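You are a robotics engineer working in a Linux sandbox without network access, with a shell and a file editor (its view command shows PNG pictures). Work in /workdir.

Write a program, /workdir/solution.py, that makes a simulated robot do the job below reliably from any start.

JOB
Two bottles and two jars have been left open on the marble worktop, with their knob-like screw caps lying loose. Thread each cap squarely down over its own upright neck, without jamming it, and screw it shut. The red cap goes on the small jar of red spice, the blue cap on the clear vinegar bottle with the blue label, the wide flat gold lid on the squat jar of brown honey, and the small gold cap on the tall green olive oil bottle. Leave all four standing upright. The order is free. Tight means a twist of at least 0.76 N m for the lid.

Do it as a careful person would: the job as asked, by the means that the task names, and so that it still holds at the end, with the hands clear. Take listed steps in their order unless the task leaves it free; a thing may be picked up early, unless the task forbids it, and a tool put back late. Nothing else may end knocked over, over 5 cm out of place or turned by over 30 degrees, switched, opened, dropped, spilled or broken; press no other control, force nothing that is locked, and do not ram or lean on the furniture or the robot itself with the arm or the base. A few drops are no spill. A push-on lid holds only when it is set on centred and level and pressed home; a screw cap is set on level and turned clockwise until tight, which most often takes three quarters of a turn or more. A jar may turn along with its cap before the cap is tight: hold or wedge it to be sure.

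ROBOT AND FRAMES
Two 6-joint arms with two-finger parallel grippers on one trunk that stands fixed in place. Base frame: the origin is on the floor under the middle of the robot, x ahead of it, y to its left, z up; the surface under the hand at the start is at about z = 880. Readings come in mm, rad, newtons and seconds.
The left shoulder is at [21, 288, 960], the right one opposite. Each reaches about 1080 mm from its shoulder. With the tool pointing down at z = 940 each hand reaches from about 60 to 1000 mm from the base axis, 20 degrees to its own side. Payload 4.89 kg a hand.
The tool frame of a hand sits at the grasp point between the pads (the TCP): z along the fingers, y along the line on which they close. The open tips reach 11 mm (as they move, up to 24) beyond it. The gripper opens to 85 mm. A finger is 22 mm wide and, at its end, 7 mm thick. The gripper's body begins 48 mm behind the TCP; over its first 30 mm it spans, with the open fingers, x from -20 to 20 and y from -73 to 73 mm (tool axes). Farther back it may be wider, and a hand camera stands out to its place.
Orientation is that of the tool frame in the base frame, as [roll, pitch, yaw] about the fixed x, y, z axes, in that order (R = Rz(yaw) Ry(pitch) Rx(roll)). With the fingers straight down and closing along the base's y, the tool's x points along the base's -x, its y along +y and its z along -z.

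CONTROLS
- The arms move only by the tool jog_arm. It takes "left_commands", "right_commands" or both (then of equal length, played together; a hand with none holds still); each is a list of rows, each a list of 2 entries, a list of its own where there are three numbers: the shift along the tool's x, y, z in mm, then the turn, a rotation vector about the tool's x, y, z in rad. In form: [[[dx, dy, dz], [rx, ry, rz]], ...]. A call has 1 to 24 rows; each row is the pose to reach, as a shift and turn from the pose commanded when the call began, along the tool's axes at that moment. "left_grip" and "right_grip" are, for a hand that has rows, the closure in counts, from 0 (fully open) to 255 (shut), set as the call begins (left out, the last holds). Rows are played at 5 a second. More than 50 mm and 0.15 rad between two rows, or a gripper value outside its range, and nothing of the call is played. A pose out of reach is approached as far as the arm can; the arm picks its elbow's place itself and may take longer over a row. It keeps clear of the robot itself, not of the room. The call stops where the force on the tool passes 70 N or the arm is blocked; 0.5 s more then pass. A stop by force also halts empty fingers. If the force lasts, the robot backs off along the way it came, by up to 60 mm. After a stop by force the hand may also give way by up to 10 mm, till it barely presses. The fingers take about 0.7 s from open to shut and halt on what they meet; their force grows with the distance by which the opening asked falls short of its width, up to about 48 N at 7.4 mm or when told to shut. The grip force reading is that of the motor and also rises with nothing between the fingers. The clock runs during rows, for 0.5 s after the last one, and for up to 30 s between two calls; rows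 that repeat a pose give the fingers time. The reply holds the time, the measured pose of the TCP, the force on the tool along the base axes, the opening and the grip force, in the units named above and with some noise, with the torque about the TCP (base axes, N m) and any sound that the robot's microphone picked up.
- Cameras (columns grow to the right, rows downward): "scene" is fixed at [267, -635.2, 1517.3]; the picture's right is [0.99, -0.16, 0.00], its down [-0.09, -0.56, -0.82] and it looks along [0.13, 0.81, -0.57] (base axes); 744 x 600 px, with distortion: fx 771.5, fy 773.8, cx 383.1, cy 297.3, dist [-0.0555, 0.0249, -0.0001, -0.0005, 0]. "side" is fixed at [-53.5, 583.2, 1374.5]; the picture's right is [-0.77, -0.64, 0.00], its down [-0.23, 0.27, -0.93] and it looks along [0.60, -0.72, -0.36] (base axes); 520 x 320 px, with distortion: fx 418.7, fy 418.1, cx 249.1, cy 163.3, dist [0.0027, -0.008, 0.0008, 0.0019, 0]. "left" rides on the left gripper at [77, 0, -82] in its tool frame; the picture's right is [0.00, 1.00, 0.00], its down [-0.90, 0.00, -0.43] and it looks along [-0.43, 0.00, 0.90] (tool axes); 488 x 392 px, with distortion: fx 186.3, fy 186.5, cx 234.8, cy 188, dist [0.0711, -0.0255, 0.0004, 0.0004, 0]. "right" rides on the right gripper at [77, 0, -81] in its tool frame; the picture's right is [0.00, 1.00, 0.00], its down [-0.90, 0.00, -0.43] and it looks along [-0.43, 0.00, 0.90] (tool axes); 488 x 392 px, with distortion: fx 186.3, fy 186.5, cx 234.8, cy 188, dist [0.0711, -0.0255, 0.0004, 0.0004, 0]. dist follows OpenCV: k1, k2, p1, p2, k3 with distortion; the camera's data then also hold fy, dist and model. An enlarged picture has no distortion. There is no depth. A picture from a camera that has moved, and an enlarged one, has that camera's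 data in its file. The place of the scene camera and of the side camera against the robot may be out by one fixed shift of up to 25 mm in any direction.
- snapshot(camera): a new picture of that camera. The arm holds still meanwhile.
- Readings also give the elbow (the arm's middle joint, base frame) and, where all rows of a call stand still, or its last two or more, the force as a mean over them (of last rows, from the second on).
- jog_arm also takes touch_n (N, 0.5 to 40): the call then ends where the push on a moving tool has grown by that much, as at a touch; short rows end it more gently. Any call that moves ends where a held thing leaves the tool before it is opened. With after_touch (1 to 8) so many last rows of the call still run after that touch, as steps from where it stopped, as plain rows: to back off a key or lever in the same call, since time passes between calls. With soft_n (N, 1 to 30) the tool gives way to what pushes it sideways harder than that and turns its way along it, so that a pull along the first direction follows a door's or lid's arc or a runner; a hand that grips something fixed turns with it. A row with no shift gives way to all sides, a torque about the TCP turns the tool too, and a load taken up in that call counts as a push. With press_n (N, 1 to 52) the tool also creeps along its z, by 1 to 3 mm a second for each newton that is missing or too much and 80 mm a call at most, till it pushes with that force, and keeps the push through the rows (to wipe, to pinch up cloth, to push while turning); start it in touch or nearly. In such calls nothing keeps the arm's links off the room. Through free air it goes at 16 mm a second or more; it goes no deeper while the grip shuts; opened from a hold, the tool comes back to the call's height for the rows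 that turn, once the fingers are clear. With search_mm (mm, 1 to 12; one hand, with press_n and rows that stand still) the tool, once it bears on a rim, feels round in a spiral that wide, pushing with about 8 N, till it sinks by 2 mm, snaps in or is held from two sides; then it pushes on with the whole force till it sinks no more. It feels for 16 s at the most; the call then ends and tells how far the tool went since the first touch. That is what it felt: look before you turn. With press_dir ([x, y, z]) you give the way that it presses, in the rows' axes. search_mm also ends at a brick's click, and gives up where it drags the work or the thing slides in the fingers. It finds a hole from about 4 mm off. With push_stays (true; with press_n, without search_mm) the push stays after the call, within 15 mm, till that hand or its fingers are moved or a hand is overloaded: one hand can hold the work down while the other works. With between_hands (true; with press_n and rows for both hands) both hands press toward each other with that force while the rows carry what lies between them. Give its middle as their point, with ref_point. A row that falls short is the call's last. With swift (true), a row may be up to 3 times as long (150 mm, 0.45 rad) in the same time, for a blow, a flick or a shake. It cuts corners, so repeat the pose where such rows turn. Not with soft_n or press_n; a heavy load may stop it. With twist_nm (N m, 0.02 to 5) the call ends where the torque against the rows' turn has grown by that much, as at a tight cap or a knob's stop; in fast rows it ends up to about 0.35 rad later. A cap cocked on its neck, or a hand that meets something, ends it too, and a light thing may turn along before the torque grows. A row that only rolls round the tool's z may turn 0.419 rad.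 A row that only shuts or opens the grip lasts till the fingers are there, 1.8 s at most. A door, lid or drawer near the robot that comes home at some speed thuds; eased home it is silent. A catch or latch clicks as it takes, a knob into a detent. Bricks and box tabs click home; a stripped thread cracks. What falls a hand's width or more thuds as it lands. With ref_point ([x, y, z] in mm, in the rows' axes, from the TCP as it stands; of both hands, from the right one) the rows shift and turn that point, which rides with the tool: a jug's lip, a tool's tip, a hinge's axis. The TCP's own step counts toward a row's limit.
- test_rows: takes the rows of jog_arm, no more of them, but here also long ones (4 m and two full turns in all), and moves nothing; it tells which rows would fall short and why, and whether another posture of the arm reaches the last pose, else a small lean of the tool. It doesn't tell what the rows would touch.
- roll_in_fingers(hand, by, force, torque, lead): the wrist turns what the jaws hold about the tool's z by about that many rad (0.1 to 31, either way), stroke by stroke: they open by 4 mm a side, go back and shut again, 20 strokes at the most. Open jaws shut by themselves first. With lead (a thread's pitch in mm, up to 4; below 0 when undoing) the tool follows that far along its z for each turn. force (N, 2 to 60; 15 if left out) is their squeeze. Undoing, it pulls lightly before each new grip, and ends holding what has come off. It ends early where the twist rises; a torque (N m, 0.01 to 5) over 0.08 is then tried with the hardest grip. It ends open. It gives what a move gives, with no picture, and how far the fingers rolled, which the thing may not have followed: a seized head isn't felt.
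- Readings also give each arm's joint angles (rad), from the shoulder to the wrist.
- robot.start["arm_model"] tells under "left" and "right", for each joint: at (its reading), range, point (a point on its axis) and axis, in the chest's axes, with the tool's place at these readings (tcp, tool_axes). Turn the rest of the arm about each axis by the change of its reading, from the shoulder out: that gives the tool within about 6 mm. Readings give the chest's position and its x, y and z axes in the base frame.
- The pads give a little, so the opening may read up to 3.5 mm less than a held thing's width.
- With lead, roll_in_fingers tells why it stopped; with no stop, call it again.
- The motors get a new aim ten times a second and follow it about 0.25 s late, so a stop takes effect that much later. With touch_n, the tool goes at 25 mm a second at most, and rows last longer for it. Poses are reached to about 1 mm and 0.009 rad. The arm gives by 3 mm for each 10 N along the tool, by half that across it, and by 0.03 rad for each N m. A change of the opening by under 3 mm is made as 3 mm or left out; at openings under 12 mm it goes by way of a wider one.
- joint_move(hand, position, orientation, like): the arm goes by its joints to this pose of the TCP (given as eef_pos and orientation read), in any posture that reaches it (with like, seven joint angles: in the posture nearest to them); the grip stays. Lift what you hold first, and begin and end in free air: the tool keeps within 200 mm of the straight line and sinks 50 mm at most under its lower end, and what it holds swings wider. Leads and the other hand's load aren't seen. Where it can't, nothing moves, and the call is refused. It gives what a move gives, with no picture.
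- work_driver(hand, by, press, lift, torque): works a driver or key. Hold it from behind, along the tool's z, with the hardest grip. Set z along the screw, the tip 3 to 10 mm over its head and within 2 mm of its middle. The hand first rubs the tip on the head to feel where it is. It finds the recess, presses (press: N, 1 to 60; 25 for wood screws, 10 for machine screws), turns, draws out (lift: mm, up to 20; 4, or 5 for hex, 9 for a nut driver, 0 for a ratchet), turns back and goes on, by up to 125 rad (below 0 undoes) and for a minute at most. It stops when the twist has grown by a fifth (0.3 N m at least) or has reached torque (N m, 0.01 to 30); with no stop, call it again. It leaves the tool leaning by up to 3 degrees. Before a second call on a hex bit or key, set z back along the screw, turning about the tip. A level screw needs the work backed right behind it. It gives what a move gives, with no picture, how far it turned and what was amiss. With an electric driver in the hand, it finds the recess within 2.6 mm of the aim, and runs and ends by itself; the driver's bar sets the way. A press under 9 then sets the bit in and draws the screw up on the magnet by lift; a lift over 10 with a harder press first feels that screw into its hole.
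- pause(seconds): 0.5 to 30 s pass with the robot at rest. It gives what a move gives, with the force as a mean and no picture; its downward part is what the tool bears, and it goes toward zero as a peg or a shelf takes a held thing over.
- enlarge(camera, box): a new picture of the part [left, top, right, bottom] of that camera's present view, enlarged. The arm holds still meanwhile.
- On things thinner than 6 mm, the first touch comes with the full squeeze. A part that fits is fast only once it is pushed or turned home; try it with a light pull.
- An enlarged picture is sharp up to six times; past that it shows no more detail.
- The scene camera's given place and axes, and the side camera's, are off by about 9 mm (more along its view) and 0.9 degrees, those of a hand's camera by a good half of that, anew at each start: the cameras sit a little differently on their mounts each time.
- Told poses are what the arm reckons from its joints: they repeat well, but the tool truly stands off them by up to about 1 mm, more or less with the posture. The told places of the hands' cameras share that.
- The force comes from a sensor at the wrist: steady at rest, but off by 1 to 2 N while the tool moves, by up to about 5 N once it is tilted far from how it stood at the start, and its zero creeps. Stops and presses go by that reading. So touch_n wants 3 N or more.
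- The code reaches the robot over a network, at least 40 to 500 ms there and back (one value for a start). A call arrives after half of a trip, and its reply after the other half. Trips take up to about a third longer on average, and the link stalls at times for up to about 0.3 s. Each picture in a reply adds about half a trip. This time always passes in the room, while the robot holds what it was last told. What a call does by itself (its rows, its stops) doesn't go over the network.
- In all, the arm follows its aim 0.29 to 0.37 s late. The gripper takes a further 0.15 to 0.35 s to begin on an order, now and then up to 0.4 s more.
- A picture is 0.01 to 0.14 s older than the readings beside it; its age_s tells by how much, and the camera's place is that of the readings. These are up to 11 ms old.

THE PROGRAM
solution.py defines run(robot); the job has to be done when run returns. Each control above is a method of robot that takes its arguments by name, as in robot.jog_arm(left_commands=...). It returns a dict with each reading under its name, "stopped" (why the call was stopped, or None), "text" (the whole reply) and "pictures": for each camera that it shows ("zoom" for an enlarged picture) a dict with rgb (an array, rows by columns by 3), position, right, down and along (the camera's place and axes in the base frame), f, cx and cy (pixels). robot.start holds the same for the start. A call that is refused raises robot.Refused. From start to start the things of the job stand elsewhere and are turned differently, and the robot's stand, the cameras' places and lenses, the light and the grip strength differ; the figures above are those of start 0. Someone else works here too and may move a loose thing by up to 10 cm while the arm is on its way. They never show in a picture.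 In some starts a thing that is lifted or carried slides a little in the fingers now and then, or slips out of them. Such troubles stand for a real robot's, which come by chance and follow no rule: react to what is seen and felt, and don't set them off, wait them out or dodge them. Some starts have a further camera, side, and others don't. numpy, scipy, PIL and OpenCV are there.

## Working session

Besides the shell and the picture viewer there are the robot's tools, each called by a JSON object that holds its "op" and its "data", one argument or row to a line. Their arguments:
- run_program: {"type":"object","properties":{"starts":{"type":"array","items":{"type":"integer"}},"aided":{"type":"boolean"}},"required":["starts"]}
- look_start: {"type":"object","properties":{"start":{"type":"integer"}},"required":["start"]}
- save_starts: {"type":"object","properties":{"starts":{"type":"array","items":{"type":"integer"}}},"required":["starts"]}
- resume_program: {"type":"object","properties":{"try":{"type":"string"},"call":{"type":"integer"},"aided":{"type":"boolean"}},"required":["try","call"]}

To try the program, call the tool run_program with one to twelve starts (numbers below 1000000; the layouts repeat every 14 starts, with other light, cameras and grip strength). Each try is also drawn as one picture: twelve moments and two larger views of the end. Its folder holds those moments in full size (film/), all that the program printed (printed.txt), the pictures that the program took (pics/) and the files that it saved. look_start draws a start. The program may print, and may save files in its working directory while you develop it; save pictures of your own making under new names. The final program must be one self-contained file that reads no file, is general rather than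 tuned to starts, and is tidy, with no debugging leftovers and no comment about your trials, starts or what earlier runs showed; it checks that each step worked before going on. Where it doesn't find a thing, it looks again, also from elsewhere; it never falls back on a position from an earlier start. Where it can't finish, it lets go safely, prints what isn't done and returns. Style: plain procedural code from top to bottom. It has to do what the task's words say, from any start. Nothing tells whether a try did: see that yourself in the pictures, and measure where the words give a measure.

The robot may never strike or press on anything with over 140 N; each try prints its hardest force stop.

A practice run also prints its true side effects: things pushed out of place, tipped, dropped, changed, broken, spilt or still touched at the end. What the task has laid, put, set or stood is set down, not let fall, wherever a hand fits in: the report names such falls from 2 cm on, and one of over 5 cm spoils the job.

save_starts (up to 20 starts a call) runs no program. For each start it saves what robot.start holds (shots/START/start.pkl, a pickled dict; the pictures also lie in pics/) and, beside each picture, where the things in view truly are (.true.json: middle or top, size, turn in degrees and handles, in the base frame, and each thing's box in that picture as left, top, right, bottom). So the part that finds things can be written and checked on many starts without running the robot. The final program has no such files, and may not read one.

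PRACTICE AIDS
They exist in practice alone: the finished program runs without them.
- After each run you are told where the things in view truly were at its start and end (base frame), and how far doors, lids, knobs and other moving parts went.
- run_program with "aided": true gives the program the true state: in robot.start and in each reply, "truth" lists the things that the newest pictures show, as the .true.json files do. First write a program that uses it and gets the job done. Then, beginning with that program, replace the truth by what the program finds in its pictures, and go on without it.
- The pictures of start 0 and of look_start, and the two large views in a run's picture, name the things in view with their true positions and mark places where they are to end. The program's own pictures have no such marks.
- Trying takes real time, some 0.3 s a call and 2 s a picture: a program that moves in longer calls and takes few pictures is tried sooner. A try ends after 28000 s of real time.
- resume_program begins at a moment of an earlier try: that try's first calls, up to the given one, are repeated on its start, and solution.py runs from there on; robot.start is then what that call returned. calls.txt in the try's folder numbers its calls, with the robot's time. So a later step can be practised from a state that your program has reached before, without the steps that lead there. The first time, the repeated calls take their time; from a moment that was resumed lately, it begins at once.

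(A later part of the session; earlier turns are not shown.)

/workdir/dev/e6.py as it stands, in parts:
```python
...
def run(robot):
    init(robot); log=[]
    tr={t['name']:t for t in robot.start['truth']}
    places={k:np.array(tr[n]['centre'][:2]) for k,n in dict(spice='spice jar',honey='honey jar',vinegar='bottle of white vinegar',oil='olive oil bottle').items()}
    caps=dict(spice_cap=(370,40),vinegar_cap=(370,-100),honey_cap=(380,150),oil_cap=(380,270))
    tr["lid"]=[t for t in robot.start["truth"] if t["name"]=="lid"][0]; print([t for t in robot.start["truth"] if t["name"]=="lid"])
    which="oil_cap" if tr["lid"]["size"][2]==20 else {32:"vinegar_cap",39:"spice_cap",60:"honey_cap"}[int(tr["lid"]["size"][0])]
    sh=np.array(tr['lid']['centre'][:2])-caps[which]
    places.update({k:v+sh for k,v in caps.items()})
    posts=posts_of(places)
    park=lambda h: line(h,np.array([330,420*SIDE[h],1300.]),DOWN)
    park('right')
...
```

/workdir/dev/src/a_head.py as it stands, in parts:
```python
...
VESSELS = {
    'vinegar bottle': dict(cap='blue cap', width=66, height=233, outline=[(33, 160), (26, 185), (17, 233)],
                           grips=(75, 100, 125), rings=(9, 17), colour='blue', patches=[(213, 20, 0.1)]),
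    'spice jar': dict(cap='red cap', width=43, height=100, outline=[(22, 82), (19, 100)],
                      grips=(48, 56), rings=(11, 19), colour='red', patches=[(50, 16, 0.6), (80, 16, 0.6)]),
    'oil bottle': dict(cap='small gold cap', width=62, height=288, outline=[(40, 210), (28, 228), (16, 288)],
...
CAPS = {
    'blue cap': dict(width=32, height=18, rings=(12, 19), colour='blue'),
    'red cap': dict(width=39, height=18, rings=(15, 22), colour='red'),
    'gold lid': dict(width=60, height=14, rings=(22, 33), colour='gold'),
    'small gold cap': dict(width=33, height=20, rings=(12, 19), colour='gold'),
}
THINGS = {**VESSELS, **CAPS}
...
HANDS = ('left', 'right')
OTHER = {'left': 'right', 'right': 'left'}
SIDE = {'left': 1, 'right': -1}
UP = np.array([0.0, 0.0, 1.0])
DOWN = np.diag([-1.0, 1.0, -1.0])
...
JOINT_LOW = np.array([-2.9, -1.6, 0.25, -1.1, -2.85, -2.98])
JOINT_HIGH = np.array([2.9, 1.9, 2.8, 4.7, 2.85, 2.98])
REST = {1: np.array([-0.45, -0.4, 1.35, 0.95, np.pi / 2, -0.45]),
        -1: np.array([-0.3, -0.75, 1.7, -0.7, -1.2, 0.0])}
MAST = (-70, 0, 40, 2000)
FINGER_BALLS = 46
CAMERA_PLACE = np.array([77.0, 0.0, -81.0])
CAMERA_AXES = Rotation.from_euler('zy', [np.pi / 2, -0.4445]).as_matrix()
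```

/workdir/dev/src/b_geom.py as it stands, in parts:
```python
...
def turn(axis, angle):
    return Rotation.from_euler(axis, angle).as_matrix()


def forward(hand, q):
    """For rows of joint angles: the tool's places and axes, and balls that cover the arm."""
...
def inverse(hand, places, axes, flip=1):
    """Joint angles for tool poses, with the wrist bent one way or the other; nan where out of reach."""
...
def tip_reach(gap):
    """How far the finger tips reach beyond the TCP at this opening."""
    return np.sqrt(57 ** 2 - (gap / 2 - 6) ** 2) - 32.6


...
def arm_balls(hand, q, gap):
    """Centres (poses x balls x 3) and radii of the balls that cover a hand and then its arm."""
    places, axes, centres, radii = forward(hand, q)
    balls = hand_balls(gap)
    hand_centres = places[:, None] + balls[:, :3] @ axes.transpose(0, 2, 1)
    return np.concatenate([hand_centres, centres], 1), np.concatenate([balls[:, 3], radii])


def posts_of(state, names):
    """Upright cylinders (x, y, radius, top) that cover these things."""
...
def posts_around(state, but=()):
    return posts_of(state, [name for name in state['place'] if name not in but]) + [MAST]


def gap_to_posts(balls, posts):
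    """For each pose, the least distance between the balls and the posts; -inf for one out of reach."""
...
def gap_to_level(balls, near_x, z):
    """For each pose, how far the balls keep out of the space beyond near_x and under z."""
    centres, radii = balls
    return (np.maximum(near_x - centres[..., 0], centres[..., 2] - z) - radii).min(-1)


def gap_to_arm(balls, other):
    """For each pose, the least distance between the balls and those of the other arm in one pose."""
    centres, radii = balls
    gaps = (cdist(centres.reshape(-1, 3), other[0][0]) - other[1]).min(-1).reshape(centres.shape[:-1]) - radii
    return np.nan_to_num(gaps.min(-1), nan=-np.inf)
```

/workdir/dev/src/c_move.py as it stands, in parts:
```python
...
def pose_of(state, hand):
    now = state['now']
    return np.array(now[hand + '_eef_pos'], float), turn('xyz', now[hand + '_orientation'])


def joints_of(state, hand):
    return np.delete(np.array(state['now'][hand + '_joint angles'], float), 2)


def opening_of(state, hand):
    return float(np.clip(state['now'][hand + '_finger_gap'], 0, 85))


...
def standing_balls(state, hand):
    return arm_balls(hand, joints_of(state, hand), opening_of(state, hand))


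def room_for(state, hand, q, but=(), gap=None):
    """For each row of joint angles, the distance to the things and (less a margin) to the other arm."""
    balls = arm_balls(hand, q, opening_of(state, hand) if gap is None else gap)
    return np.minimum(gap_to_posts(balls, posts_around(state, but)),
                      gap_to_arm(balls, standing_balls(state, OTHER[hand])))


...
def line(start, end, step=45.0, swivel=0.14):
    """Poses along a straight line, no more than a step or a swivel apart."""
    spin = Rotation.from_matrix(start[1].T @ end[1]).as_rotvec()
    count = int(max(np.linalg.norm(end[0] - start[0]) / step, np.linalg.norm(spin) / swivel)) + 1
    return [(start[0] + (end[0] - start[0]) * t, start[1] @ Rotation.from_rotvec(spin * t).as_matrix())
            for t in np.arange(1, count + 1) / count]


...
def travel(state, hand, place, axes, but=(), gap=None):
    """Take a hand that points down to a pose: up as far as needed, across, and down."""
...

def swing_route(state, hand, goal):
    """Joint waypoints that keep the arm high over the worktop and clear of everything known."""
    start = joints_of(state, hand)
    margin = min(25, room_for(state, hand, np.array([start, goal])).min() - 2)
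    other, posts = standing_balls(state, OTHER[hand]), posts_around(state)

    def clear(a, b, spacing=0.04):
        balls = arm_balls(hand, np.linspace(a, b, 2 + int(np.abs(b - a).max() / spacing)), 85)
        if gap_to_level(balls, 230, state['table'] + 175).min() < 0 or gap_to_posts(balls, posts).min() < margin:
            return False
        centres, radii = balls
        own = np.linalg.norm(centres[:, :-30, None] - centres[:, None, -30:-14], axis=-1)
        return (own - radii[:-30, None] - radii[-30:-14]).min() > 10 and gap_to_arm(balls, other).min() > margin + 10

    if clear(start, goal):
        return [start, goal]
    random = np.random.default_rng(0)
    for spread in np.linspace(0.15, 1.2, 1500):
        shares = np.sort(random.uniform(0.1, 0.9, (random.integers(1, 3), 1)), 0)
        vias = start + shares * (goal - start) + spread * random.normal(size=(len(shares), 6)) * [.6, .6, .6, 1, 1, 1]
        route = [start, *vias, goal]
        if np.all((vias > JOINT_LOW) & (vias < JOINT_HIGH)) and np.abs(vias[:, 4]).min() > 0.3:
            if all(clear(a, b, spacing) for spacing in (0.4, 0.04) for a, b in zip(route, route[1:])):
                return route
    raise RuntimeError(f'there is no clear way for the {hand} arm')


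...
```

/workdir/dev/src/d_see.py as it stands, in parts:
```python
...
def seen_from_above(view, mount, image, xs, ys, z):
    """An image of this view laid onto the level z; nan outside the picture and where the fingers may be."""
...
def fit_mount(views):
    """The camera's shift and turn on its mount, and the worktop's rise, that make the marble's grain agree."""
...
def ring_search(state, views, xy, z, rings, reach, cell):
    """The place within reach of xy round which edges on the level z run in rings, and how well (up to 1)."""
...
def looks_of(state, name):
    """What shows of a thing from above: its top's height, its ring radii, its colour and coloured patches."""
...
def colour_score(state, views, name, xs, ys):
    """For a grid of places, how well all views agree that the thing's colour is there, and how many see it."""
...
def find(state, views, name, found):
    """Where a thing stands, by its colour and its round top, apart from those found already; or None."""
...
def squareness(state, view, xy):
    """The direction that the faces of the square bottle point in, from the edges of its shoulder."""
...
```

```bash
cd /workdir/dev; cat > t8.py <<'E'
import pickle,json,glob,time,sys
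for f in ('a_head','b_geom','c_move','d_see','e_plan'): exec(open(f'src/{f}.py').read())
np.set_printoptions(suppress=True,linewidth=200,precision=2)
NM=dict(spice='spice jar',honey='honey jar',vinegar='vinegar bottle',oil='oil bottle',spice_cap='red cap',vinegar_cap='blue cap',honey_cap='gold lid',oil_cap='small gold cap')
def conv(e):
    v=dict(e['cam']); v['rgb']=cv2.imdecode(v['rgb'],1)
    v['axes']=Rotation.from_matrix(np.column_stack([v['right'],v['down'],v['along']])).as_matrix()
    v['position']=e['pose'][0]+v['axes']@CAMERA_AXES.T@CAMERA_PLACE; v['hand']=e['hand']; v['tag']=e['tag']
    return v
for n in (0,10):
    D=pickle.load(open(f'../runs/008_start{n}/data.pkl','rb'))
    V=[conv(e) for e in D['log']]; true={NM[k]:v for k,v in D['places'].items()}
    S=[v for v in V if v['tag'].startswith('survey')]
    t=time.time()
    st=dict(mount={h:fit_mount([v for v in S if v['hand']==h]) for h in HANDS},table=880.,capped=set(),place={})
    print('fit',time.time()-t)
    found={}
    for name in THINGS:
        t=time.time(); xy=find(st,S,name,found)
        print('   ',name,None if xy is None else (xy-true[name]).round(1),round(time.time()-t,1))
        if xy is not None: found[name]=xy
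    for v in V:
        if v['tag'] in NM:
            name=NM[v['tag']]; top,rings=looks_of(st,name)[:2]
            xy,sc=ring_search(st,[v],true[name]+3,880+top,rings,12,0.25)
            cs=colour_score(st,[v],name,xy[0]+np.arange(-40,41,2.),xy[1]+np.arange(-40,41,2.))
            print(name,(xy-true[name]).round(1),round(sc,2),cs[0][20,20].round(2),cs[1][20,20], np.degrees(squareness(st,v,xy)) if name=='oil bottle' else '', D['yaw'] if name=='oil bottle' else '')
E
python3 t8.py
```

```text
DBG mount [ 3.47  4.76  8.5  -0.01  0.    0.    0.68] 1724 0.2956851218517329
DBG mount [  5.13   4.82 -10.3   -0.01   0.01  -0.    -0.17] 2157 0.2483405835891972
fit 4.247781038284302
DBG find vinegar bottle [(np.float64(0.29), np.float64(0.78), np.float64(0.42), [492.3, -222.7]), (np.float64(0.07), np.float64(0.33), np.float64(0.32), [490.9, -222.5]), (np.float64(0.07), np.float64(0.28), np.float64(0.42), [492.3, -222.7]), (np.float64(0.07), np.float64(0.27), np.float64(0.4), [492.3, -222.9])]
    vinegar bottle [0.3 0.3] 0.3
DBG find spice jar [(np.float64(0.5), np.float64(0.91), np.float64(0.62), [447.0, -10.7]), (np.float64(0.05), np.float64(0.51), np.float64(0.12), [399.0, 59.0]), (np.float64(0.12), np.float64(0.3), np.float64(0.6), [447.0, -10.6]), (np.float64(0.06), np.float64(0.23), np.float64(0.44), [447.0, -11.6])]
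    spice jar [-0.   0.3] 0.3
DBG find oil bottle [(np.float64(0.3), np.float64(0.63), np.float64(0.57), [521.0, 184.3]), (np.float64(0.22), np.float64(0.49), np.float64(0.57), [521.0, 184.3]), (np.float64(0.2), np.float64(0.45), np.float64(0.57), [521.0, 184.3]), (np.float64(0.06), np.float64(0.44), np.float64(0.18), [478.3, 135.1])]
    oil bottle [-1.   1.3] 0.4
DBG find honey jar [(np.float64(0.35), np.float64(0.7), np.float64(0.59), [534.7, 95.1]), (np.float64(0.22), np.float64(0.48), np.float64(0.59), [534.7, 95.1]), (np.float64(0.18), np.float64(0.4), np.float64(0.59), [534.7, 95.1]), (np.float64(0.02), np.float64(0.38), np.float64(0.07), [238.8, -202.8])]
    honey jar [-1.3  0.1] 0.5
DBG find blue cap [(np.float64(0.62), np.float64(0.9), np.float64(0.78), [369.9, -100.5]), (np.float64(0.03), np.float64(0.26), np.float64(0.21), [708.6, -288.6]), (np.float64(0.01), np.float64(0.18), np.float64(0.17), [712.2, -326.8]), (np.float64(0.0), np.float64(0.17), np.float64(0.05), [522.8, -285.9])]
    blue cap [-0.1 -0.5] 0.3
DBG find red cap [(np.float64(0.71), np.float64(0.9), np.float64(0.88), [370.0, 39.9]), (np.float64(0.01), np.float64(0.23), np.float64(0.1), [331.7, 63.0]), (np.float64(0.01), np.float64(0.22), np.float64(0.05), [446.2, -55.4]), (np.float64(0.01), np.float64(0.22), np.float64(0.07), [369.2, 7.4])]
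    red cap [ 0.  -0.1] 0.3
DBG find gold lid [(np.float64(0.56), np.float64(0.83), np.float64(0.77), [379.9, 149.6]), (np.float64(0.1), np.float64(0.49), np.float64(0.25), [373.4, 269.6]), (np.float64(0.21), np.float64(0.46), np.float64(0.59), [380.7, 150.5]), (np.float64(0.17), np.float64(0.42), np.float64(0.52), [380.6, 142.2])]
    gold lid [-0.1 -0.4] 0.4
DBG find small gold cap [(np.float64(0.52), np.float64(0.78), np.float64(0.77), [380.6, 270.5]), (np.float64(0.03), np.float64(0.22), np.float64(0.25), [596.9, -494.4]), (np.float64(0.01), np.float64(0.22), np.float64(0.07), [379.1, 100.6]), (np.float64(0.02), np.float64(0.22), np.float64(0.2), [380.4, 274.5])]
    small gold cap [0.6 0.5] 0.3
oil bottle [-1.   0.5] 0.61 0.21 1.0 -20.129227 -110.0
oil bottle [0.4 0.8] 0.59 0.2 1.0 -18.132456 -110.0
honey jar [-0.5  0.5] 0.59 0.33 1.0  
honey jar [0.4 0. ] 0.51 0.33 1.0  
gold lid [-0.2 -1.1] 0.47 0.1 0.0  
gold lid [0.7 0.5] 0.43 0.1 0.0  
small gold cap [-0.9  0.9] 0.31 0.33 1.0  
small gold cap [0.2 0.2] 0.38 0.33 1.0  
vinegar bottle [0.2 0.1] 0.67 0.31 1.0  
vinegar bottle [-0.2  0.1] 0.69 0.31 1.0  
spice jar [0.3 0.3] 0.81 0.33 1.0  
spice jar [-0.4 -0.1] 0.83 0.33 1.0  
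red cap [-0.3  0.1] 0.61 0.33 1.0  
red cap [-0.3  0.1] 0.61 0.33 1.0  
blue cap [-0.4 -0.5] 0.5 0.33 1.0  
blue cap [-0.7 -0.2] 0.53 0.33 1.0  
DBG mount [-2.2   0.25  0.17 -0.01 -0.01  0.    0.62] 1616 0.3746192597247955
DBG mount [ -0.43   4.01 -12.04  -0.01   0.    -0.    -0.71] 1847 0.2916042242261483
fit 4.049093723297119
DBG find vinegar bottle [(np.float64(0.34), np.float64(0.78), np.float64(0.51), [403.0, -203.8]), (np.float64(0.22), np.float64(0.54), np.float64(0.5), [403.0, -203.8]), (np.float64(0.03), np.float64(0.4), np.float64(0.09), [408.7, -139.3]), (np.float64(0.13), np.float64(0.35), np.float64(0.51), [403.0, -203.8])]
    vinegar bottle [-1.   0.2] 0.3
DBG find spice jar [(np.float64(0.5), np.float64(0.89), np.float64(0.63), [374.5, -76.2]), (np.float64(0.25), np.float64(0.5), np.float64(0.63), [374.5, -76.2]), (np.float64(0.04), np.float64(0.47), np.float64(0.12), [352.4, -31.6]), (np.float64(0.12), np.float64(0.28), np.float64(0.63), [374.5, -76.2])]
    spice jar [-0.5 -0.2] 0.3
DBG find oil bottle [(np.float64(0.27), np.float64(0.62), np.float64(0.52), [456.6, 186.6]), (np.float64(0.2), np.float64(0.49), np.float64(0.52), [456.6, 186.6]), (np.float64(0.18), np.float64(0.48), np.float64(0.48), [456.6, 186.9]), (np.float64(0.05), np.float64(0.48), np.float64(0.14), [454.3, 186.9])]
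    oil bottle [-0.4 -0.4] 0.4
DBG find honey jar [(np.float64(0.43), np.float64(0.86), np.float64(0.57), [467.4, 70.9]), (np.float64(0.31), np.float64(0.64), np.float64(0.57), [467.4, 70.8]), (np.float64(0.26), np.float64(0.57), np.float64(0.56), [467.7, 70.8]), (np.float64(0.2), np.float64(0.48), np.float64(0.51), [466.3, 71.0])]
    honey jar [-1.6 -1.1] 0.5
DBG find blue cap [(np.float64(0.6), np.float64(0.88), np.float64(0.76), [319.2, -150.9]), (np.float64(0.0), np.float64(0.15), np.float64(0.03), [329.0, -265.0]), (np.float64(0.0), np.float64(0.14), np.float64(0.05), [315.3, -174.7]), (np.float64(0.0), np.float64(0.13), np.float64(0.05), [400.4, -276.0])]
    blue cap [-0.8 -0.9] 0.3
DBG find red cap [(np.float64(0.65), np.float64(0.86), np.float64(0.86), [319.1, -11.1]), (np.float64(0.02), np.float64(0.29), np.float64(0.09), [342.9, -118.1]), (np.float64(0.07), np.float64(0.28), np.float64(0.4), [318.3, -11.4]), (np.float64(0.02), np.float64(0.24), np.float64(0.17), [318.5, -11.3])]
    red cap [-0.9 -1.1] 0.3
DBG find gold lid [(np.float64(0.62), np.float64(0.9), np.float64(0.77), [328.8, 98.8]), (np.float64(0.12), np.float64(0.51), np.float64(0.28), [320.7, 215.6]), (np.float64(0.19), np.float64(0.48), np.float64(0.5), [330.1, 98.7]), (np.float64(0.07), np.float64(0.4), np.float64(0.23), [329.9, 111.4])]
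    gold lid [-1.2 -1.2] 0.4
DBG find small gold cap [(np.float64(0.54), np.float64(0.84), np.float64(0.72), [328.9, 218.9]), (np.float64(0.0), np.float64(0.23), np.float64(0.01), [339.9, 61.0]), (np.float64(0.01), np.float64(0.2), np.float64(0.11), [598.2, -623.4]), (np.float64(0.01), np.float64(0.19), np.float64(0.08), [323.4, 54.3])]
    small gold cap [-1.1 -1.1] 0.3
oil bottle [-1.7 -0.9] 0.6 0.19 1.0 6.0811286 -175.0
oil bottle [0.5 0.6] 0.59 0.22 1.0 6.384126 -175.0
honey jar [-0.9 -1.3] 0.49 0.33 1.0  
honey jar [0.1 0.4] 0.62 0.33 1.0  
gold lid [-0.9  0.6] 0.49 0.33 1.0  
gold lid [0.2 0.4] 0.52 0.33 1.0  
small gold cap [-0.5 -2.1] 0.36 0.33 1.0  
small gold cap [0.  0.6] 0.35 0.33 1.0  
vinegar bottle [-1.4  0.1] 0.67 0.31 1.0  
vinegar bottle [-0.3 -0.8] 0.66 0.31 1.0  
spice jar [-1.4  0. ] 0.79 0.33 1.0  
spice jar [ 0.  -1.1] 0.81 0.33 1.0  
red cap [-1.6 -0.6] 0.59 0.33 1.0  
red cap [-0.3 -1.4] 0.59 0.33 1.0  
blue cap [-1.1 -0.7] 0.52 0.33 1.0  
blue cap [-0.2 -1. ] 0.51 0.33 1.0  
```

```bash
cd /workdir/dev; cat > src/e_plan.py <<'E'
# ---------------------------------------------------------------- planning

def rolled(hand, place):
    """Joint angles and tool axes for all rolls of a hand that points down, in clockwise order."""
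    q = np.vstack([inverse(hand, place, DOWN), inverse(hand, place, turn('z', 1.0) @ DOWN)])
    q = np.tile(q[np.argmax(np.isfinite(q[:, 0]))], (ROLLS, 1))
    q[:, 5] = -SIDE[hand] * ROLL_STEP * (np.arange(ROLLS) - (ROLLS - 1) / 2)
    return q, forward(hand, q)[1]


def column(state, place):
    """Places from this one straight up to over the tallest bottle."""
    return place + np.arange(0, max(state['table'] + 340 - place[2], 1), 25)[:, None] * UP


def room_by_roll(state, hand, place, gap, but):
    """Tool axes for all rolls at a place, and the room that the hand has there and on its way down."""
    axes = rolled(hand, place)[1]
    posts = posts_around(state, but)
    return axes, np.array([gap_to_posts(arm_balls(hand, inverse(hand, column(state, place), a), gap), posts).min()
                           for a in axes])


def plan_look(state, hand, name, roll):
    """The lowest pose, with the last joint near roll, that has the camera straight over a thing and room round it."""
    top = state['table'] + looks_of(state, name)[0]
    camera = CAMERA_PLACE + CAMERA_AXES @ state['mount'][hand][:3]
    now = state['aim'][hand][1]
    rolls = [turn('z', a + np.arctan2(-now[1, 0], -now[0, 0])) @ DOWN for a in np.radians(np.arange(0, 360, 15))]
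    options = []
    for distance, axes in itertools.product(range(165, 440, 30), rolls):
        place = np.append(state['place'][name], top + distance) - axes @ camera
        q = inverse(hand, place, axes)[0]
        if np.isfinite(q).all():
            options.append((distance + 25 * abs(q[5] - roll), place, axes))
    for _, place, axes in sorted(options, key=lambda option: option[0]):
        if room_for(state, hand, inverse(hand, column(state, place), axes)).min() > 25:
            return place, axes
    raise RuntimeError(f'there is no room to look at the {name}')


def cap_grip(state, cap, xy, bottom):
    """The TCP for fingers round a cap whose lower edge is that high over the worktop."""
    return np.append(xy, state['table'] + bottom + 3 + tip_reach(CAPS[cap]['width']))


def plan_pick(state, hand, cap):
    """The pose in which the open fingers have most room round a cap, and that room."""
    place = cap_grip(state, cap, state['place'][cap], 0)
    axes, room = room_by_roll(state, hand, place, CAPS[cap]['width'] + 16, [cap])
    detour = np.nan_to_num(np.abs(rolled(hand, place)[0][:, 5] - joints_of(state, hand)[5]))
    best = np.argmax(np.minimum(room, 30) - detour)
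    return place, axes[best], room[best]


def longest_run(good):
    """The slice of the longest run of true values."""
    edges = np.flatnonzero(np.diff(np.concatenate([[0], good, [0]]))).reshape(-1, 2)
    return slice(*max(edges, key=lambda run: run[1] - run[0], default=(0, 0)))


def holding_axes(heading, tilt, camera_up):
    z = np.array([np.cos(heading) * np.cos(tilt), np.sin(heading) * np.cos(tilt), -np.sin(tilt)])
    y = camera_up * np.array([np.sin(heading), -np.cos(heading), 0])
    return np.column_stack([np.cross(y, z), y, z])


def holding_places(state, name, axes, height):
    """The holding hand's TCP round a vessel, drawn back from it, and high over that."""
    width = VESSELS[name]['width']
    closed = np.append(state['place'][name], state['table'] + height) - (tip_reach(width) - 11) * axes[:, 2]
    back = closed - (width / 2 + 45) * axes[:, 2] * [1, 1, 0] / np.hypot(*axes[:2, 2])
    lowest = min(height - 60, height + 100 * axes[2, 0])
    return closed, back, back + (215 - lowest) * UP


def side_holds(state, name, holder, gap):
    """The easiest ways for a hand to take a vessel from the side: (ease, tool axes, height, joint angles)."""
    vessel = VESSELS[name]
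    posts, own = posts_around(state, [name, vessel['cap']]), posts_of(state, [name])
    headings = np.radians(np.arange(-80, 81, 10))
    if name == 'oil bottle':
        headings = [a for a in state['faces'] + np.arange(-2, 3) * np.pi / 2 if abs(a) < 1.75]
    holds = []
    for heading, tilt, camera_up, height, flip in itertools.product(
            headings, np.radians([4, 8, 13, 20, 30]), (1, -1), vessel['grips'], (-1, 1)):
        axes = holding_axes(heading, tilt, camera_up)
        closed, back, high = holding_places(state, name, axes, height)
        q = inverse(holder, np.vstack([np.linspace(closed, back, 5), np.linspace(back, high, 8)]), axes, flip)
        if np.isnan(q).any() or np.abs(np.diff(q, axis=0)).max() > 0.5:
            continue
        centres, radii = balls = arm_balls(holder, q, gap)
        room = min(gap_to_posts(balls, posts).min(), gap_to_level(balls, 230, state['table']).min() + 3,
                   gap_to_level(balls, state['place'][name][0] + 70, state['table'] + 70).min() + 10,
                   gap_to_level((centres[-1], radii), 230, state['table'] + 175) + 10,
                   gap_to_posts((centres[:, FINGER_BALLS:], radii[FINGER_BALLS:]), own).min() + 10)
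        if room > 7 and gap_to_own_arm(balls).min() > 10:
            holds.append((min(room, 25) - 3 * abs(heading) - 5 * tilt + 6 * abs(np.sin(q[0, 4])), axes, height, q))
    return sorted(holds, key=lambda hold: -hold[0])[:150]


def plans_for(state, name, capper):
    """Ways for one hand to turn a vessel's cap while the other holds the vessel, each with a score."""
    vessel, holder = VESSELS[name], OTHER[capper]
    cap = vessel['cap']
    pick_room = 20 if name in state['capped'] else min(plan_pick(state, capper, cap)[2], 20)
    place = cap_grip(state, cap, state['place'][name], vessel['height'] - CAPS[cap]['depth'])
    capper_room = room_by_roll(state, capper, place, CAPS[cap]['width'] + 12, [name, cap])[1]
    if pick_room < 5 or capper_room.max() < 12:
        return []
    capper_balls = [arm_balls(capper, rolled(capper, place + rise * UP)[0], CAPS[cap]['width'] + 12)
                    for rise in (0, 20, 45)]
    gap = min(85, vessel['width'] + 24)
    plans = []
    for ease, axes, height, q in side_holds(state, name, holder, gap):
        holder_balls = arm_balls(holder, q[0], vessel['width'])
        between = np.min([gap_to_arm(balls, holder_balls) for balls in capper_balls], 0)
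        run = longest_run((capper_room > 12) & (between > 8))
        if run.stop - run.start >= 8:
            score = ease + pick_room + 0.5 * min(run.stop - run.start, 22) + 0.6 * min(between[run].min(), 30)
            plans.append(dict(score=score, name=name, cap=cap, capper=capper, holder=holder, gap=gap, axes=axes,
                              height=height, high=q[-1], rolls=run, ease=ease, between=between[run].min()))
    return plans


def plan_closing(state, name):
    """The best plan for a vessel whose holding arm has a way there from its rest; None if there is none."""
    plans = [plan for capper in HANDS for plan in plans_for(state, name, capper)]
    for plan in sorted(plans, key=lambda plan: -plan['score'])[:12]:
        if swing_route(state, plan['holder'], REST, plan['high'], arm_balls(plan['capper'], REST, 85)):
            return plan
    return None


def neck_grip(state, name, xy):
    """The TCP for fingers round a vessel's top, and their opening on the way there."""
    vessel = VESSELS[name]
    return cap_grip(state, vessel['cap'], xy, vessel['height'] - 16), CAPS[vessel['cap']]['width'] + 14


def plan_shift(state, crowded):
    """The vessel, hand, tool axes and new place, near its first one, that give a crowded thing most room."""
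    def crowding(places):
        return sum(max(0, 180 - np.linalg.norm(places[name] - places[crowded])) ** 2 * vessel['height']
                   for name, vessel in VESSELS.items() if name != crowded)

    options = []
    for name, angle in itertools.product(VESSELS, np.radians(np.arange(110, 251, 20))):
        spot = state['first'][name] + 42 * np.array([np.cos(angle), np.sin(angle)])
        way = np.insert(np.linspace(state['place'][name], spot, 8), 2, state['table'], axis=1)[:, None]
        room = gap_to_posts((way, VESSELS[name]['outline'][0][0]), posts_around(state, [name]))
        gain = crowding(state['place']) - crowding({**state['place'], name: spot})
        if gain > 0 and room.min() > min(15, room[0] - 1) and spot[0] > state['front']:
            options.append((gain, name, spot))
    for (_, name, spot), hand in itertools.product(sorted(options, key=lambda option: -option[0]), HANDS):
        place, gap = neck_grip(state, name, state['place'][name])
        axes, room = room_by_roll(state, hand, place, gap, [name])
        there = neck_grip(state, name, spot)[0]
        room = np.minimum(room, [room_for(state, hand, inverse(hand, column(state, there), a), [name], gap).min()
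                                 for a in axes])
        if room.max() > 12:
            return name, hand, axes[room.argmax()], spot
    raise RuntimeError(f'no room can be made round the {crowded}')


E
python3 - <<'E'
s=open('src/a_head.py').read()
s=s.replace("""REST = {1: np.array([-0.45, -0.4, 1.35, 0.95, np.pi / 2, -0.45]),
        -1: np.array([-0.3, -0.75, 1.7, -0.7, -1.2, 0.0])}
""","""REST = np.array([-0.75, -0.28, 1.28, 1.0, np.pi / 2, -0.75])
ROLLS, ROLL_STEP = 42, 0.14
""")
s=s.replace("width=32, height=18,","width=32, height=18, depth=14,").replace("width=39, height=18,","width=39, height=18, depth=14,").replace("width=60, height=14,","width=60, height=14, depth=11,").replace("width=33, height=20,","width=33, height=20, depth=16,")
open('src/a_head.py','w').write(s)
s=open('src/b_geom.py').read()
s=s.rstrip('\n')+'''


def gap_to_own_arm(balls):
    """For each pose, the least distance between a hand and its own upper arm and forearm."""
    centres, radii = balls
    hand, arm = np.s_[:-30], np.s_[-30:-14]
    gaps = np.linalg.norm(centres[:, hand, None] - centres[:, None, arm], axis=-1) - radii[hand, None] - radii[arm]
    return gaps.min((1, 2))


'''
open('src/b_geom.py','w').write(s)
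s=open('src/c_move.py').read()
i=s.index('def swing_route')
s=s[:i]+'''def swing_route(state, hand, start, goal, other):
    """Joint waypoints that keep an arm high over the worktop and clear of the things and the other arm; or None."""
    posts = posts_around(state)
    margin = min(25, gap_to_posts(arm_balls(hand, [start, goal], 85), posts).min() - 2)

    def clear(a, b, spacing=0.04):
        balls = arm_balls(hand, np.linspace(a, b, 2 + int(np.abs(b - a).max() / spacing)), 85)
        return (gap_to_level(balls, 230, state['table'] + 170).min() > 0 and gap_to_posts(balls, posts).min() > margin
                and gap_to_own_arm(balls).min() > 5 and gap_to_arm(balls, other).min() > 30)

    if clear(start, goal):
        return [start, goal]
    random = np.random.default_rng(0)
    for spread in np.linspace(0.15, 1.2, 1500 if clear(start, start) and clear(goal, goal) else 0):
        shares = np.sort(random.uniform(0.1, 0.9, (random.integers(1, 3), 1)), 0)
        vias = start + shares * (goal - start) + spread * random.normal(size=(len(shares), 6)) * [.6, .6, .6, 1, 1, 1]
        route = [start, *vias, goal]
        if np.all((vias > JOINT_LOW) & (vias < JOINT_HIGH)) and np.abs(vias[:, 4]).min() > 0.3:
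            if all(clear(a, b, spacing) for spacing in (0.4, 0.04) for a, b in zip(route, route[1:])):
                return route
    return None


def swing(state, hand, goal):
    """Move an arm by its joints, in short legs, to any posture high over the worktop."""
    route = swing_route(state, hand, joints_of(state, hand), goal, standing_balls(state, OTHER[hand]))
    if not route:
        raise RuntimeError(f'there is no clear way for the {hand} arm')
    for a, b in zip(route, route[1:]):
        for q in np.linspace(a, b, 2 + int(np.abs(b - a).max() / 1.0))[1:]:
            if abs(q[4]) < 0.25:
                continue
            places, axes = forward(hand, q)[:2]
            state['now'] = state['robot'].joint_move(
                hand=hand, position=places[0].tolist(), like=np.insert(q, 2, 0).tolist(),
                orientation=Rotation.from_matrix(axes[0]).as_euler('xyz').tolist())
            state['aim'][hand] = (places[0], axes[0])
            if state['now']['stopped'] or np.abs(joints_of(state, hand) - q).max() > 0.3:
                state['aim'][hand] = pose_of(state, hand)
                raise RuntimeError(f'the {hand} arm was stopped on its way')


def points_down(state, hand):
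    return joints_of(state, hand)[4] > 0 and pose_of(state, hand)[1][2, 2] < -0.89


def rest(state, hand):
    """Take an arm out of the way, to its own side."""
    places, axes = forward(hand, REST)[:2]
    if not points_down(state, hand):
        swing(state, hand, REST)
    elif np.abs(joints_of(state, hand) - REST).max() > 0.03:
        travel(state, hand, places[0], axes[0])


'''
open('src/c_move.py','w').write(s)
E
cat > t6.py <<'E'
import pickle,json,glob,time,sys
for f in ('a_head','b_geom','c_move','d_see','e_plan'): exec(open(f'/workdir/dev/src/{f}.py').read())
np.set_printoptions(suppress=True,linewidth=200,precision=2)
def layout(n):
    th={}
    for f in glob.glob(f'/workdir/shots/{n}/pics/*.true.json'):
        for t in json.load(open(f))['things']: th[t['name']]=t
    place={k:np.array(th[v]['centre'][:2]) for k,v in {'spice jar':'spice jar','honey jar':'honey jar','vinegar bottle':'bottle of white vinegar','oil bottle':'olive oil bottle'}.items()}
    caps={'red cap':(370,40),'blue cap':(370,-100),'gold lid':(380,150),'small gold cap':(380,270)}
    which={32:'blue cap',39:'red cap',60:'gold lid',33:'small gold cap'}[int(th['lid']['size'][0])]
    sh=np.array(th['lid']['centre'][:2])-caps[which]
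    place.update({k:v+sh for k,v in caps.items()})
    st=dict(place=place,first=dict(place),table=880.,capped=set(),faces=(np.radians(th['olive oil bottle']['yaw'])+np.pi/4)%(np.pi/2)-np.pi/4,front=min(p[0] for p in place.values()),now={},aim={},mount={h:np.zeros(7) for h in HANDS})
    for h in HANDS: put(st,h,REST)
    return st
def put(st,h,q,gap=85):
    p,R=forward(h,q)[:2]; st['aim'][h]=(p[0],R[0])
    st['now'].update({h+'_joint angles':np.insert(q,2,0),h+'_finger_gap':gap,h+'_eef_pos':p[0],h+'_orientation':Rotation.from_matrix(R[0]).as_euler('xyz')})
def show(st,P):
    z=P['axes'][:,2]
    r=swing_route(st,P['holder'],REST,P['high'],arm_balls(P['capper'],REST,85))
    return f"{P['capper'][0]}: {P['score']:.0f} az{np.degrees(np.arctan2(z[1],z[0])):.0f} t{np.degrees(np.arcsin(-z[2])):.0f} u{P['axes'][2,0]:.0f} h{P['height']} q5={P['high'][4]:.1f} n{P['rolls'].stop-P['rolls'].start} e{P['ease']:.0f} b{P['between']:.0f} r{len(r)}"
if __name__=='__main__':
  print(forward('left',REST)[:2])
  for n in [int(a) for a in sys.argv[1:]] or [0,1,3,4,5,6,7,8,9,10,11,12,13]:
    st=layout(n)
    for name,v in VESSELS.items():
        for k in range(3):
            t=time.time(); P=plan_closing(st,name)
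            if P: print(n,name[:3],show(st,P),f'{time.time()-t:.0f}s'); break
            try: who,hand,axes,spot=plan_shift(st,name)
            except RuntimeError as e: print(n,name,e); break
            print(n,name[:3],'SHIFT',who,hand,spot-st['place'][who]); st['place'][who]=spot
        st['capped'].add(name); del st['place'][v['cap']]
E
(python3 t6.py 0 1 3 4 5 6 > /tmp/a.txt 2>&1 & python3 t6.py 7 8 9 10 11 12 13 > /tmp/b.txt 2>&1; wait); cat /tmp/a.txt /tmp/b.txt
```

```text
(array([[ 379.92,  534.9 , 1338.25]]), array([[[-1.,  0.,  0.],
        [ 0.,  1., -0.],
        [-0., -0., -1.]]]))
0 vin r: 78 az-30 t4 u1 h75 q5=-2.0 n42 e29 b70 r2 3s
0 spi l: 61 az30 t13 u1 h56 q5=-1.7 n14 e28 b10 r2 3s
0 oil l: 69 az70 t13 u1 h160 q5=-0.8 n42 e20 b32 r2 0s
0 hon SHIFT oil bottle left [-14.36  39.47]
0 hon r: 47 az0 t4 u1 h56 q5=-2.3 n14 e14 b10 r2 1s
1 vin r: 77 az-30 t4 u1 h75 q5=-2.1 n42 e28 b70 r2 1s
1 spi l: 62 az20 t13 u1 h56 q5=-1.5 n14 e29 b10 r2 2s
1 oil l: 74 az68 t4 u1 h160 q5=-0.8 n42 e25 b52 r2 0s
1 hon r: 60 az-30 t13 u1 h56 q5=-1.7 n12 e28 b9 r2 2s
3 vin r: 77 az-50 t4 u1 h75 q5=-1.8 n42 e28 b70 r2 2s
3 spi l: 61 az20 t13 u1 h56 q5=-1.7 n13 e29 b10 r2 2s
3 oil l: 77 az15 t4 u1 h125 q5=-2.4 n42 e28 b73 r2 1s
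3 hon r: 60 az-30 t13 u1 h56 q5=-1.5 n13 e28 b9 r2 1s
4 vin r: 74 az-30 t20 u-1 h125 q5=2.1 n42 e27 b41 r2 2s
4 spi l: 61 az10 t13 u1 h56 q5=-2.1 n13 e29 b9 r2 2s
4 oil l: 69 az87 t13 u1 h160 q5=-0.5 n42 e20 b32 r2 1s
4 hon r: 60 az-30 t13 u1 h56 q5=-1.6 n13 e28 b9 r2 1s
5 vin r: 77 az-40 t4 u1 h75 q5=-1.9 n42 e28 b70 r2 2s
5 spi l: 62 az30 t13 u1 h56 q5=-1.4 n15 e28 b10 r2 2s
5 oil l: 71 az94 t4 u1 h160 q5=-0.3 n42 e22 b52 r2 1s
5 hon r: 60 az-20 t13 u1 h56 q5=-1.8 n12 e29 b9 r2 2s
6 vin r: 77 az-60 t4 u1 h75 q5=-1.6 n42 e28 b70 r2 1s
6 spi l: 62 az20 t13 u1 h56 q5=-1.6 n14 e29 b10 r2 2s
6 oil r: 76 az9 t8 u-1 h125 q5=-2.7 n42 e27 b61 r2 1s
6 hon SHIFT oil bottle left [-14.36  39.47]
6 hon l: 59 az20 t13 u1 h56 q5=-2.0 n11 e28 b9 r2 2s
(array([[ 379.92,  534.9 , 1338.25]]), array([[[-1.,  0.,  0.],
        [ 0.,  1., -0.],
        [-0., -0., -1.]]]))
7 vin r: 77 az-30 t4 u1 h75 q5=-2.1 n42 e28 b70 r2 3s
7 spi r: 61 az-40 t13 u1 h56 q5=-1.5 n15 e28 b10 r2 3s
7 oil l: 76 az57 t4 u1 h160 q5=-1.3 n42 e27 b52 r2 0s
7 hon r: 60 az-20 t13 u1 h56 q5=-1.5 n12 e29 b9 r2 2s
8 vin r: 77 az-50 t4 u1 h75 q5=-1.8 n42 e28 b70 r2 1s
8 spi l: 61 az10 t13 u1 h56 q5=-1.7 n14 e29 b8 r2 2s
8 oil r: 76 az-37 t4 u1 h90 q5=-0.7 n42 e27 b100 r2 1s
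8 hon r: 60 az-30 t13 u1 h56 q5=-1.9 n12 e28 b9 r2 1s
9 vin r: 77 az-40 t4 u1 h75 q5=-1.9 n42 e28 b70 r2 2s
9 spi l: 53 az30 t13 u1 h56 q5=-1.7 n14 e28 b10 r2 3s
9 oil SHIFT oil bottle left [-14.36  39.47]
9 oil SHIFT honey jar right [-36.37 -21.  ]
9 oil bottle no room can be made round the oil bottle
9 hon r: 59 az-20 t13 u1 h56 q5=-1.6 n13 e29 b9 r2 1s
10 vin l: 79 az10 t4 u1 h75 q5=-1.8 n42 e30 b70 r2 3s
10 spi l: 61 az30 t13 u1 h56 q5=-1.6 n15 e28 b9 r2 2s
10 oil r: 78 az5 t4 u1 h125 q5=-2.4 n42 e29 b73 r3 1s
10 hon SHIFT oil bottle left [-14.36  39.47]
10 hon r: 57 az-20 t13 u1 h56 q5=-1.8 n12 e25 b9 r2 1s
11 vinegar bottle no room can be made round the vinegar bottle
11 spi r: 49 az-40 t13 u1 h56 q5=-2.0 n15 e27 b10 r2 2s
11 oil l: 64 az71 t8 u1 h160 q5=-0.9 n42 e24 b43 r2 1s
11 hon r: 55 az-10 t8 u1 h56 q5=-2.3 n14 e21 b12 r2 1s
12 vin l: 71 az70 t20 u-1 h125 q5=-0.4 n42 e22 b41 r2 2s
12 spi r: 56 az-20 t8 u1 h56 q5=-2.3 n16 e21 b12 r2 3s
12 oil l: 71 az78 t13 u1 h160 q5=-0.8 n42 e22 b32 r2 0s
12 hon r: 55 az0 t8 u1 h56 q5=-2.4 n13 e21 b12 r2 1s
13 vin r: 69 az-40 t4 u1 h125 q5=-2.0 n42 e28 b43 r2 1s
13 spi l: 64 az20 t20 u-1 h48 q5=-2.3 n42 e27 b12 r2 2s
13 oil l: 76 az9 t8 u-1 h125 q5=-2.6 n42 e27 b64 r2 1s
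13 hon r: 46 az-30 t4 u1 h56 q5=-1.8 n15 e14 b9 r2 1s
```

```bash
cd /workdir/dev; python3 - <<'E'
exec(open('t8.py').read().split("for n in (0,10)")[0])
out=[]
for n in (0,10):
    D=pickle.load(open(f'../runs/008_start{n}/data.pkl','rb'))
    S=[conv(e) for e in D['log'] if e['tag'].startswith('survey')]
    xs,ys=np.arange(900,200,-1.5),np.arange(700,-700,-1.5)
    M={h:fit_mount([v for v in S if v['hand']==h]) for h in HANDS}
    im=np.nanmedian([seen_from_above(v,M[v['hand']],v['rgb'],xs,ys,880.) for v in S],0)
    im=np.nan_to_num(im).astype(np.uint8)[...,::-1].copy()
    for x in range(300,900,100): cv2.line(im,(0,int((900-x)/1.5)),(999,int((900-x)/1.5)),(0,255,255),1); cv2.putText(im,str(x),(0,int((900-x)/1.5)),0,.4,(0,0,255))
    for y in range(-600,700,200): cv2.putText(im,str(y),(int((700-y)/1.5),460),0,.4,(0,0,255))
    out.append(im)
    print(S[0]['rgb'].shape,S[0]['f'])
cv2.imwrite('/tmp/a.png',np.vstack(out))
E
```

```text
DBG mount [ 3.47  4.76  8.5  -0.01  0.    0.    0.68] 1724 0.2956851218517329
DBG mount [  5.13   4.82 -10.3   -0.01   0.01  -0.    -0.17] 2157 0.2483405835891972
(392, 488, 3) 382.2
DBG mount [-2.2   0.25  0.17 -0.01 -0.01  0.    0.62] 1616 0.3746192597247955
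DBG mount [ -0.43   4.01 -12.04  -0.01   0.    -0.    -0.71] 1847 0.2916042242261483
(392, 488, 3) 382.2<stdin>:8: RuntimeWarning: All-NaN slice encountered
```

View /tmp/a.png

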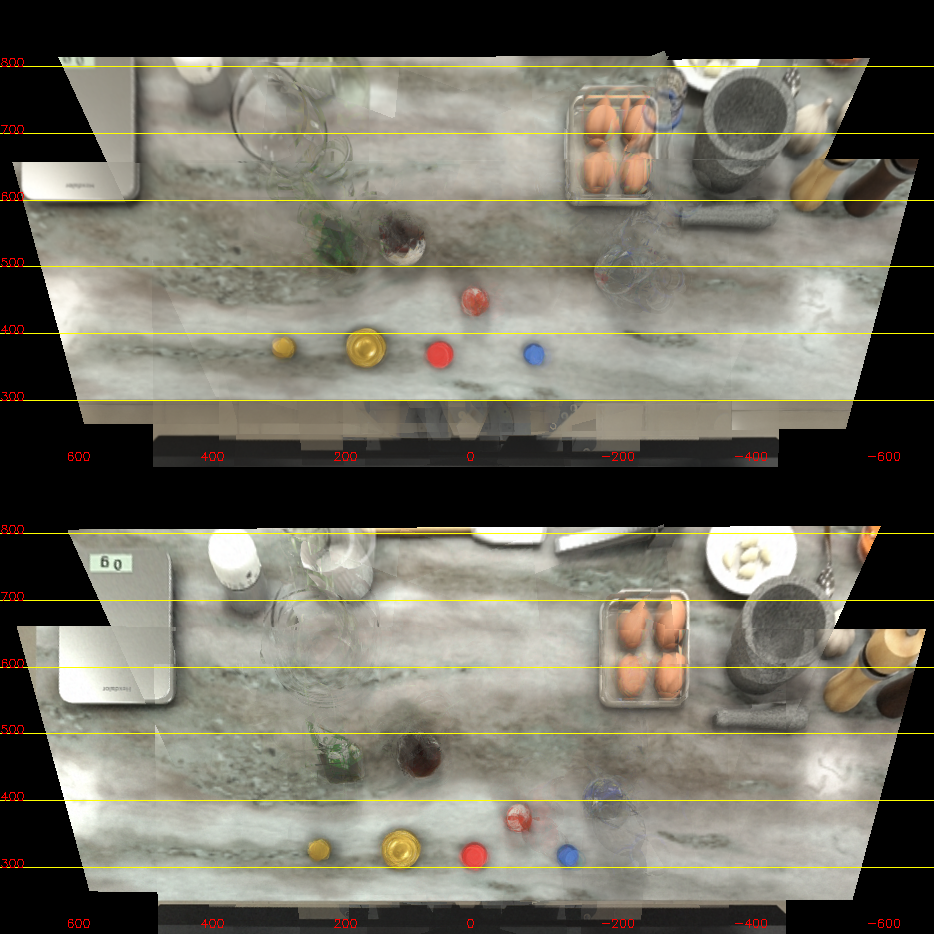

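```bash
cd /workdir/dev; python3 - <<'E'
s=open('src/e_plan.py').read()
s=s.replace("gap_to_level(balls, 230, state['table']).min() + 3,","2 * gap_to_level(balls, 230, state['table']).min(),")
s=s.replace("state['table'] + 70).min() + 10,","state['table'] + 175).min() + 20,")
s=s.replace("gap_to_level((centres[-1], radii), 230, state['table'] + 175) + 10,","gap_to_level((centres[-1], radii), 230, state['table'] + 175) + 7,")
s=s.replace("if np.isnan(q).any() or np.abs(np.diff(q, axis=0)).max() > 0.5:","if np.isnan(q).any() or np.abs(np.diff(q, axis=0)).max() > 0.5 or np.abs(np.sin(q[:, 4])).min() < 0.4:")
s=s.replace("if room > 7 and","if room > 8 and").replace("min(room, 25) - 3","min(room, 20) - 3").replace("0.6 * min(between[run].min(), 30)","min(between[run].min(), 20)")
open('src/e_plan.py','w').write(s)
E
cat > t9.py <<'E'
exec(open('t6.py').read().split("if __name__")[0])
for n,name in ((9,'oil bottle'),(11,'vinegar bottle')):
    st=layout(n)
    if n==9:
        for k in ('vinegar bottle','spice jar'): st['capped'].add(k); del st['place'][VESSELS[k]['cap']]
    for capper in HANDS:
        P=sorted(plans_for(st,name,capper),key=lambda p:-p['score'])
        print(n,capper,len(P),plan_pick(st,capper,VESSELS[name]['cap'])[2])
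        for p in P[:6]:
            b=arm_balls(p['holder'],p['high'],85); z=p['axes'][:,2]
            print('  ',round(p['score']),np.degrees(np.arctan2(z[1],z[0])).round(),p['high'],gap_to_level(b,230,880+170),gap_to_posts(b,posts_around(st)),gap_to_own_arm(b),gap_to_arm(b,arm_balls(capper,REST,85)), swing_route(st,p['holder'],REST,p['high'],arm_balls(capper,REST,85)) is not None)
E
python3 t9.py
```

```text
9 left 38 17.13968377955517
   71 18.0 [ 1.18  0.51  1.21  0.04 -2.43  0.08] [55.98] [68.31] [25.61] [5.86] False
   71 18.0 [ 1.18  0.51  1.21  0.04 -2.43  0.08] [55.98] [68.31] [25.61] [5.86] False
   71 18.0 [ 1.18  0.51  1.21  0.04 -2.43  0.08] [55.98] [68.31] [25.61] [5.86] False
   71 18.0 [ 1.17  0.54  1.13 -0.12 -2.42  0.16] [63.14] [67.84] [22.12] [4.06] False
   71 18.0 [ 1.17  0.54  1.13 -0.12 -2.42  0.16] [63.14] [67.84] [22.12] [4.06] False
   71 18.0 [ 1.17  0.54  1.13 -0.12 -2.42  0.16] [63.14] [67.84] [22.12] [4.06] False
9 right 0 17.460992840918394
11 left 0 16.271614875880182
11 right 75 12.300178929304494
   66 -50.0 [ 1.23  0.42  1.34  0.12 -1.93  0.03] [55.91] [76.6] [88.11] [-6.49] False
   66 -50.0 [ 1.23  0.42  1.34  0.12 -1.93  0.03] [55.91] [76.6] [88.11] [-6.49] False
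   66 -50.0 [ 1.23  0.42  1.34  0.12 -1.93  0.03] [55.91] [76.6] [88.11] [-6.49] False
   66 -60.0 [ 1.13  0.36  1.43  0.15 -1.65  0.01] [55.91] [76.6] [118.37] [14.25] False
   66 -60.0 [ 1.13  0.36  1.43  0.15 -1.65  0.01] [55.91] [76.6] [118.37] [14.25] False
   66 -60.0 [ 1.13  0.36  1.43  0.15 -1.65  0.01] [55.91] [76.6] [118.37] [14.25] False
```

```bash
cd /workdir/dev; cat > t9.py <<'E'
exec(open('t6.py').read().split("if __name__")[0])
R=[(x,y,z) for x,y,z in [(380,535,1340),(350,410,1340),(400,420,1400),(420,350,1400),(450,300,1400),(380,420,1450),(450,450,1380)]]
Q=[inverse('left',np.array(r,float),DOWN)[0] for r in R]
for r,q in zip(R,Q): print(r,q)
for n,name in ((9,'oil bottle'),(11,'vinegar bottle'),(6,'vinegar bottle'),(3,'vinegar bottle'),(7,'oil bottle'),(5,'oil bottle'),(12,'oil bottle'),(1,'oil bottle'),(11,'oil bottle')):
    st=layout(n)
    for capper in HANDS:
        P=sorted(plans_for(st,name,capper),key=lambda p:-p['score'])
        for p in P[:1]:
            b=arm_balls(p['holder'],p['high'],85); z=p['axes'][:,2]
            print(n,name,capper,round(p['score']),np.degrees(np.arctan2(z[1],z[0])).round(),p['high'],[int(gap_to_arm(b,arm_balls(capper,q,85))[0]) for q in Q])
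E
python3 t9.py
```

```text
(380, 535, 1340) [-0.75 -0.28  1.27  1.    1.57 -0.75]
(350, 410, 1340) [-0.45 -0.39  1.34  0.95  1.57 -0.45]
(400, 420, 1400) [-0.41 -0.18  1.01  0.83  1.57 -0.41]
(420, 350, 1400) [-0.18 -0.12  0.97  0.85  1.57 -0.18]
(450, 300, 1400) [-0.04 -0.02  0.88  0.86  1.57 -0.04]
(380, 420, 1450) [-0.43 -0.12  0.78  0.66  1.57 -0.43]
(450, 450, 1380) [-0.43 -0.1   1.02  0.91  1.57 -0.43]
9 oil bottle left 71 18.0 [ 1.18  0.51  1.21  0.04 -2.43  0.08] [5, 37, 30, 42, 43, 24, 23]
11 vinegar bottle right 66 -50.0 [ 1.23  0.42  1.34  0.12 -1.93  0.03] [-6, 31, 17, 32, 34, 8, 7]
6 vinegar bottle right 74 -40.0 [ 1.21  0.65  0.99 -0.01 -2.08  0.04] [-28, 13, -4, 10, 12, -14, -15]
3 vinegar bottle right 74 -40.0 [ 1.14  0.61  1.06  0.02 -2.01  0.03] [13, 56, 37, 54, 55, 28, 27]
7 oil bottle left 74 57.0 [ 0.77  0.32  1.48  0.16 -1.35 -0.02] [204, 195, 235, 184, 155, 221, 219]
5 oil bottle left 73 4.0 [ 1.18  0.65  0.86 -0.37 -2.66 -2.87] [-12, 40, 13, 29, 27, 5, 2]
12 oil bottle left 71 78.0 [ 0.6   0.26  1.47 -0.14 -0.84 -0.21] [195, 225, 224, 210, 176, 212, 210]
1 oil bottle left 72 68.0 [ 0.45  0.2   1.65  0.18 -0.84 -0.06] [288, 285, 317, 271, 237, 305, 304]
11 oil bottle left 62 71.0 [ 0.55  0.04  1.82  0.2  -0.89 -0.06] [204, 247, 229, 246, 247, 220, 219]
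11 oil bottle right 65 -19.0 [-0.44 -0.86  2.19 -0.71 -0.85 -0.32] [337, 274, 341, 346, 360, 366, 371]
```

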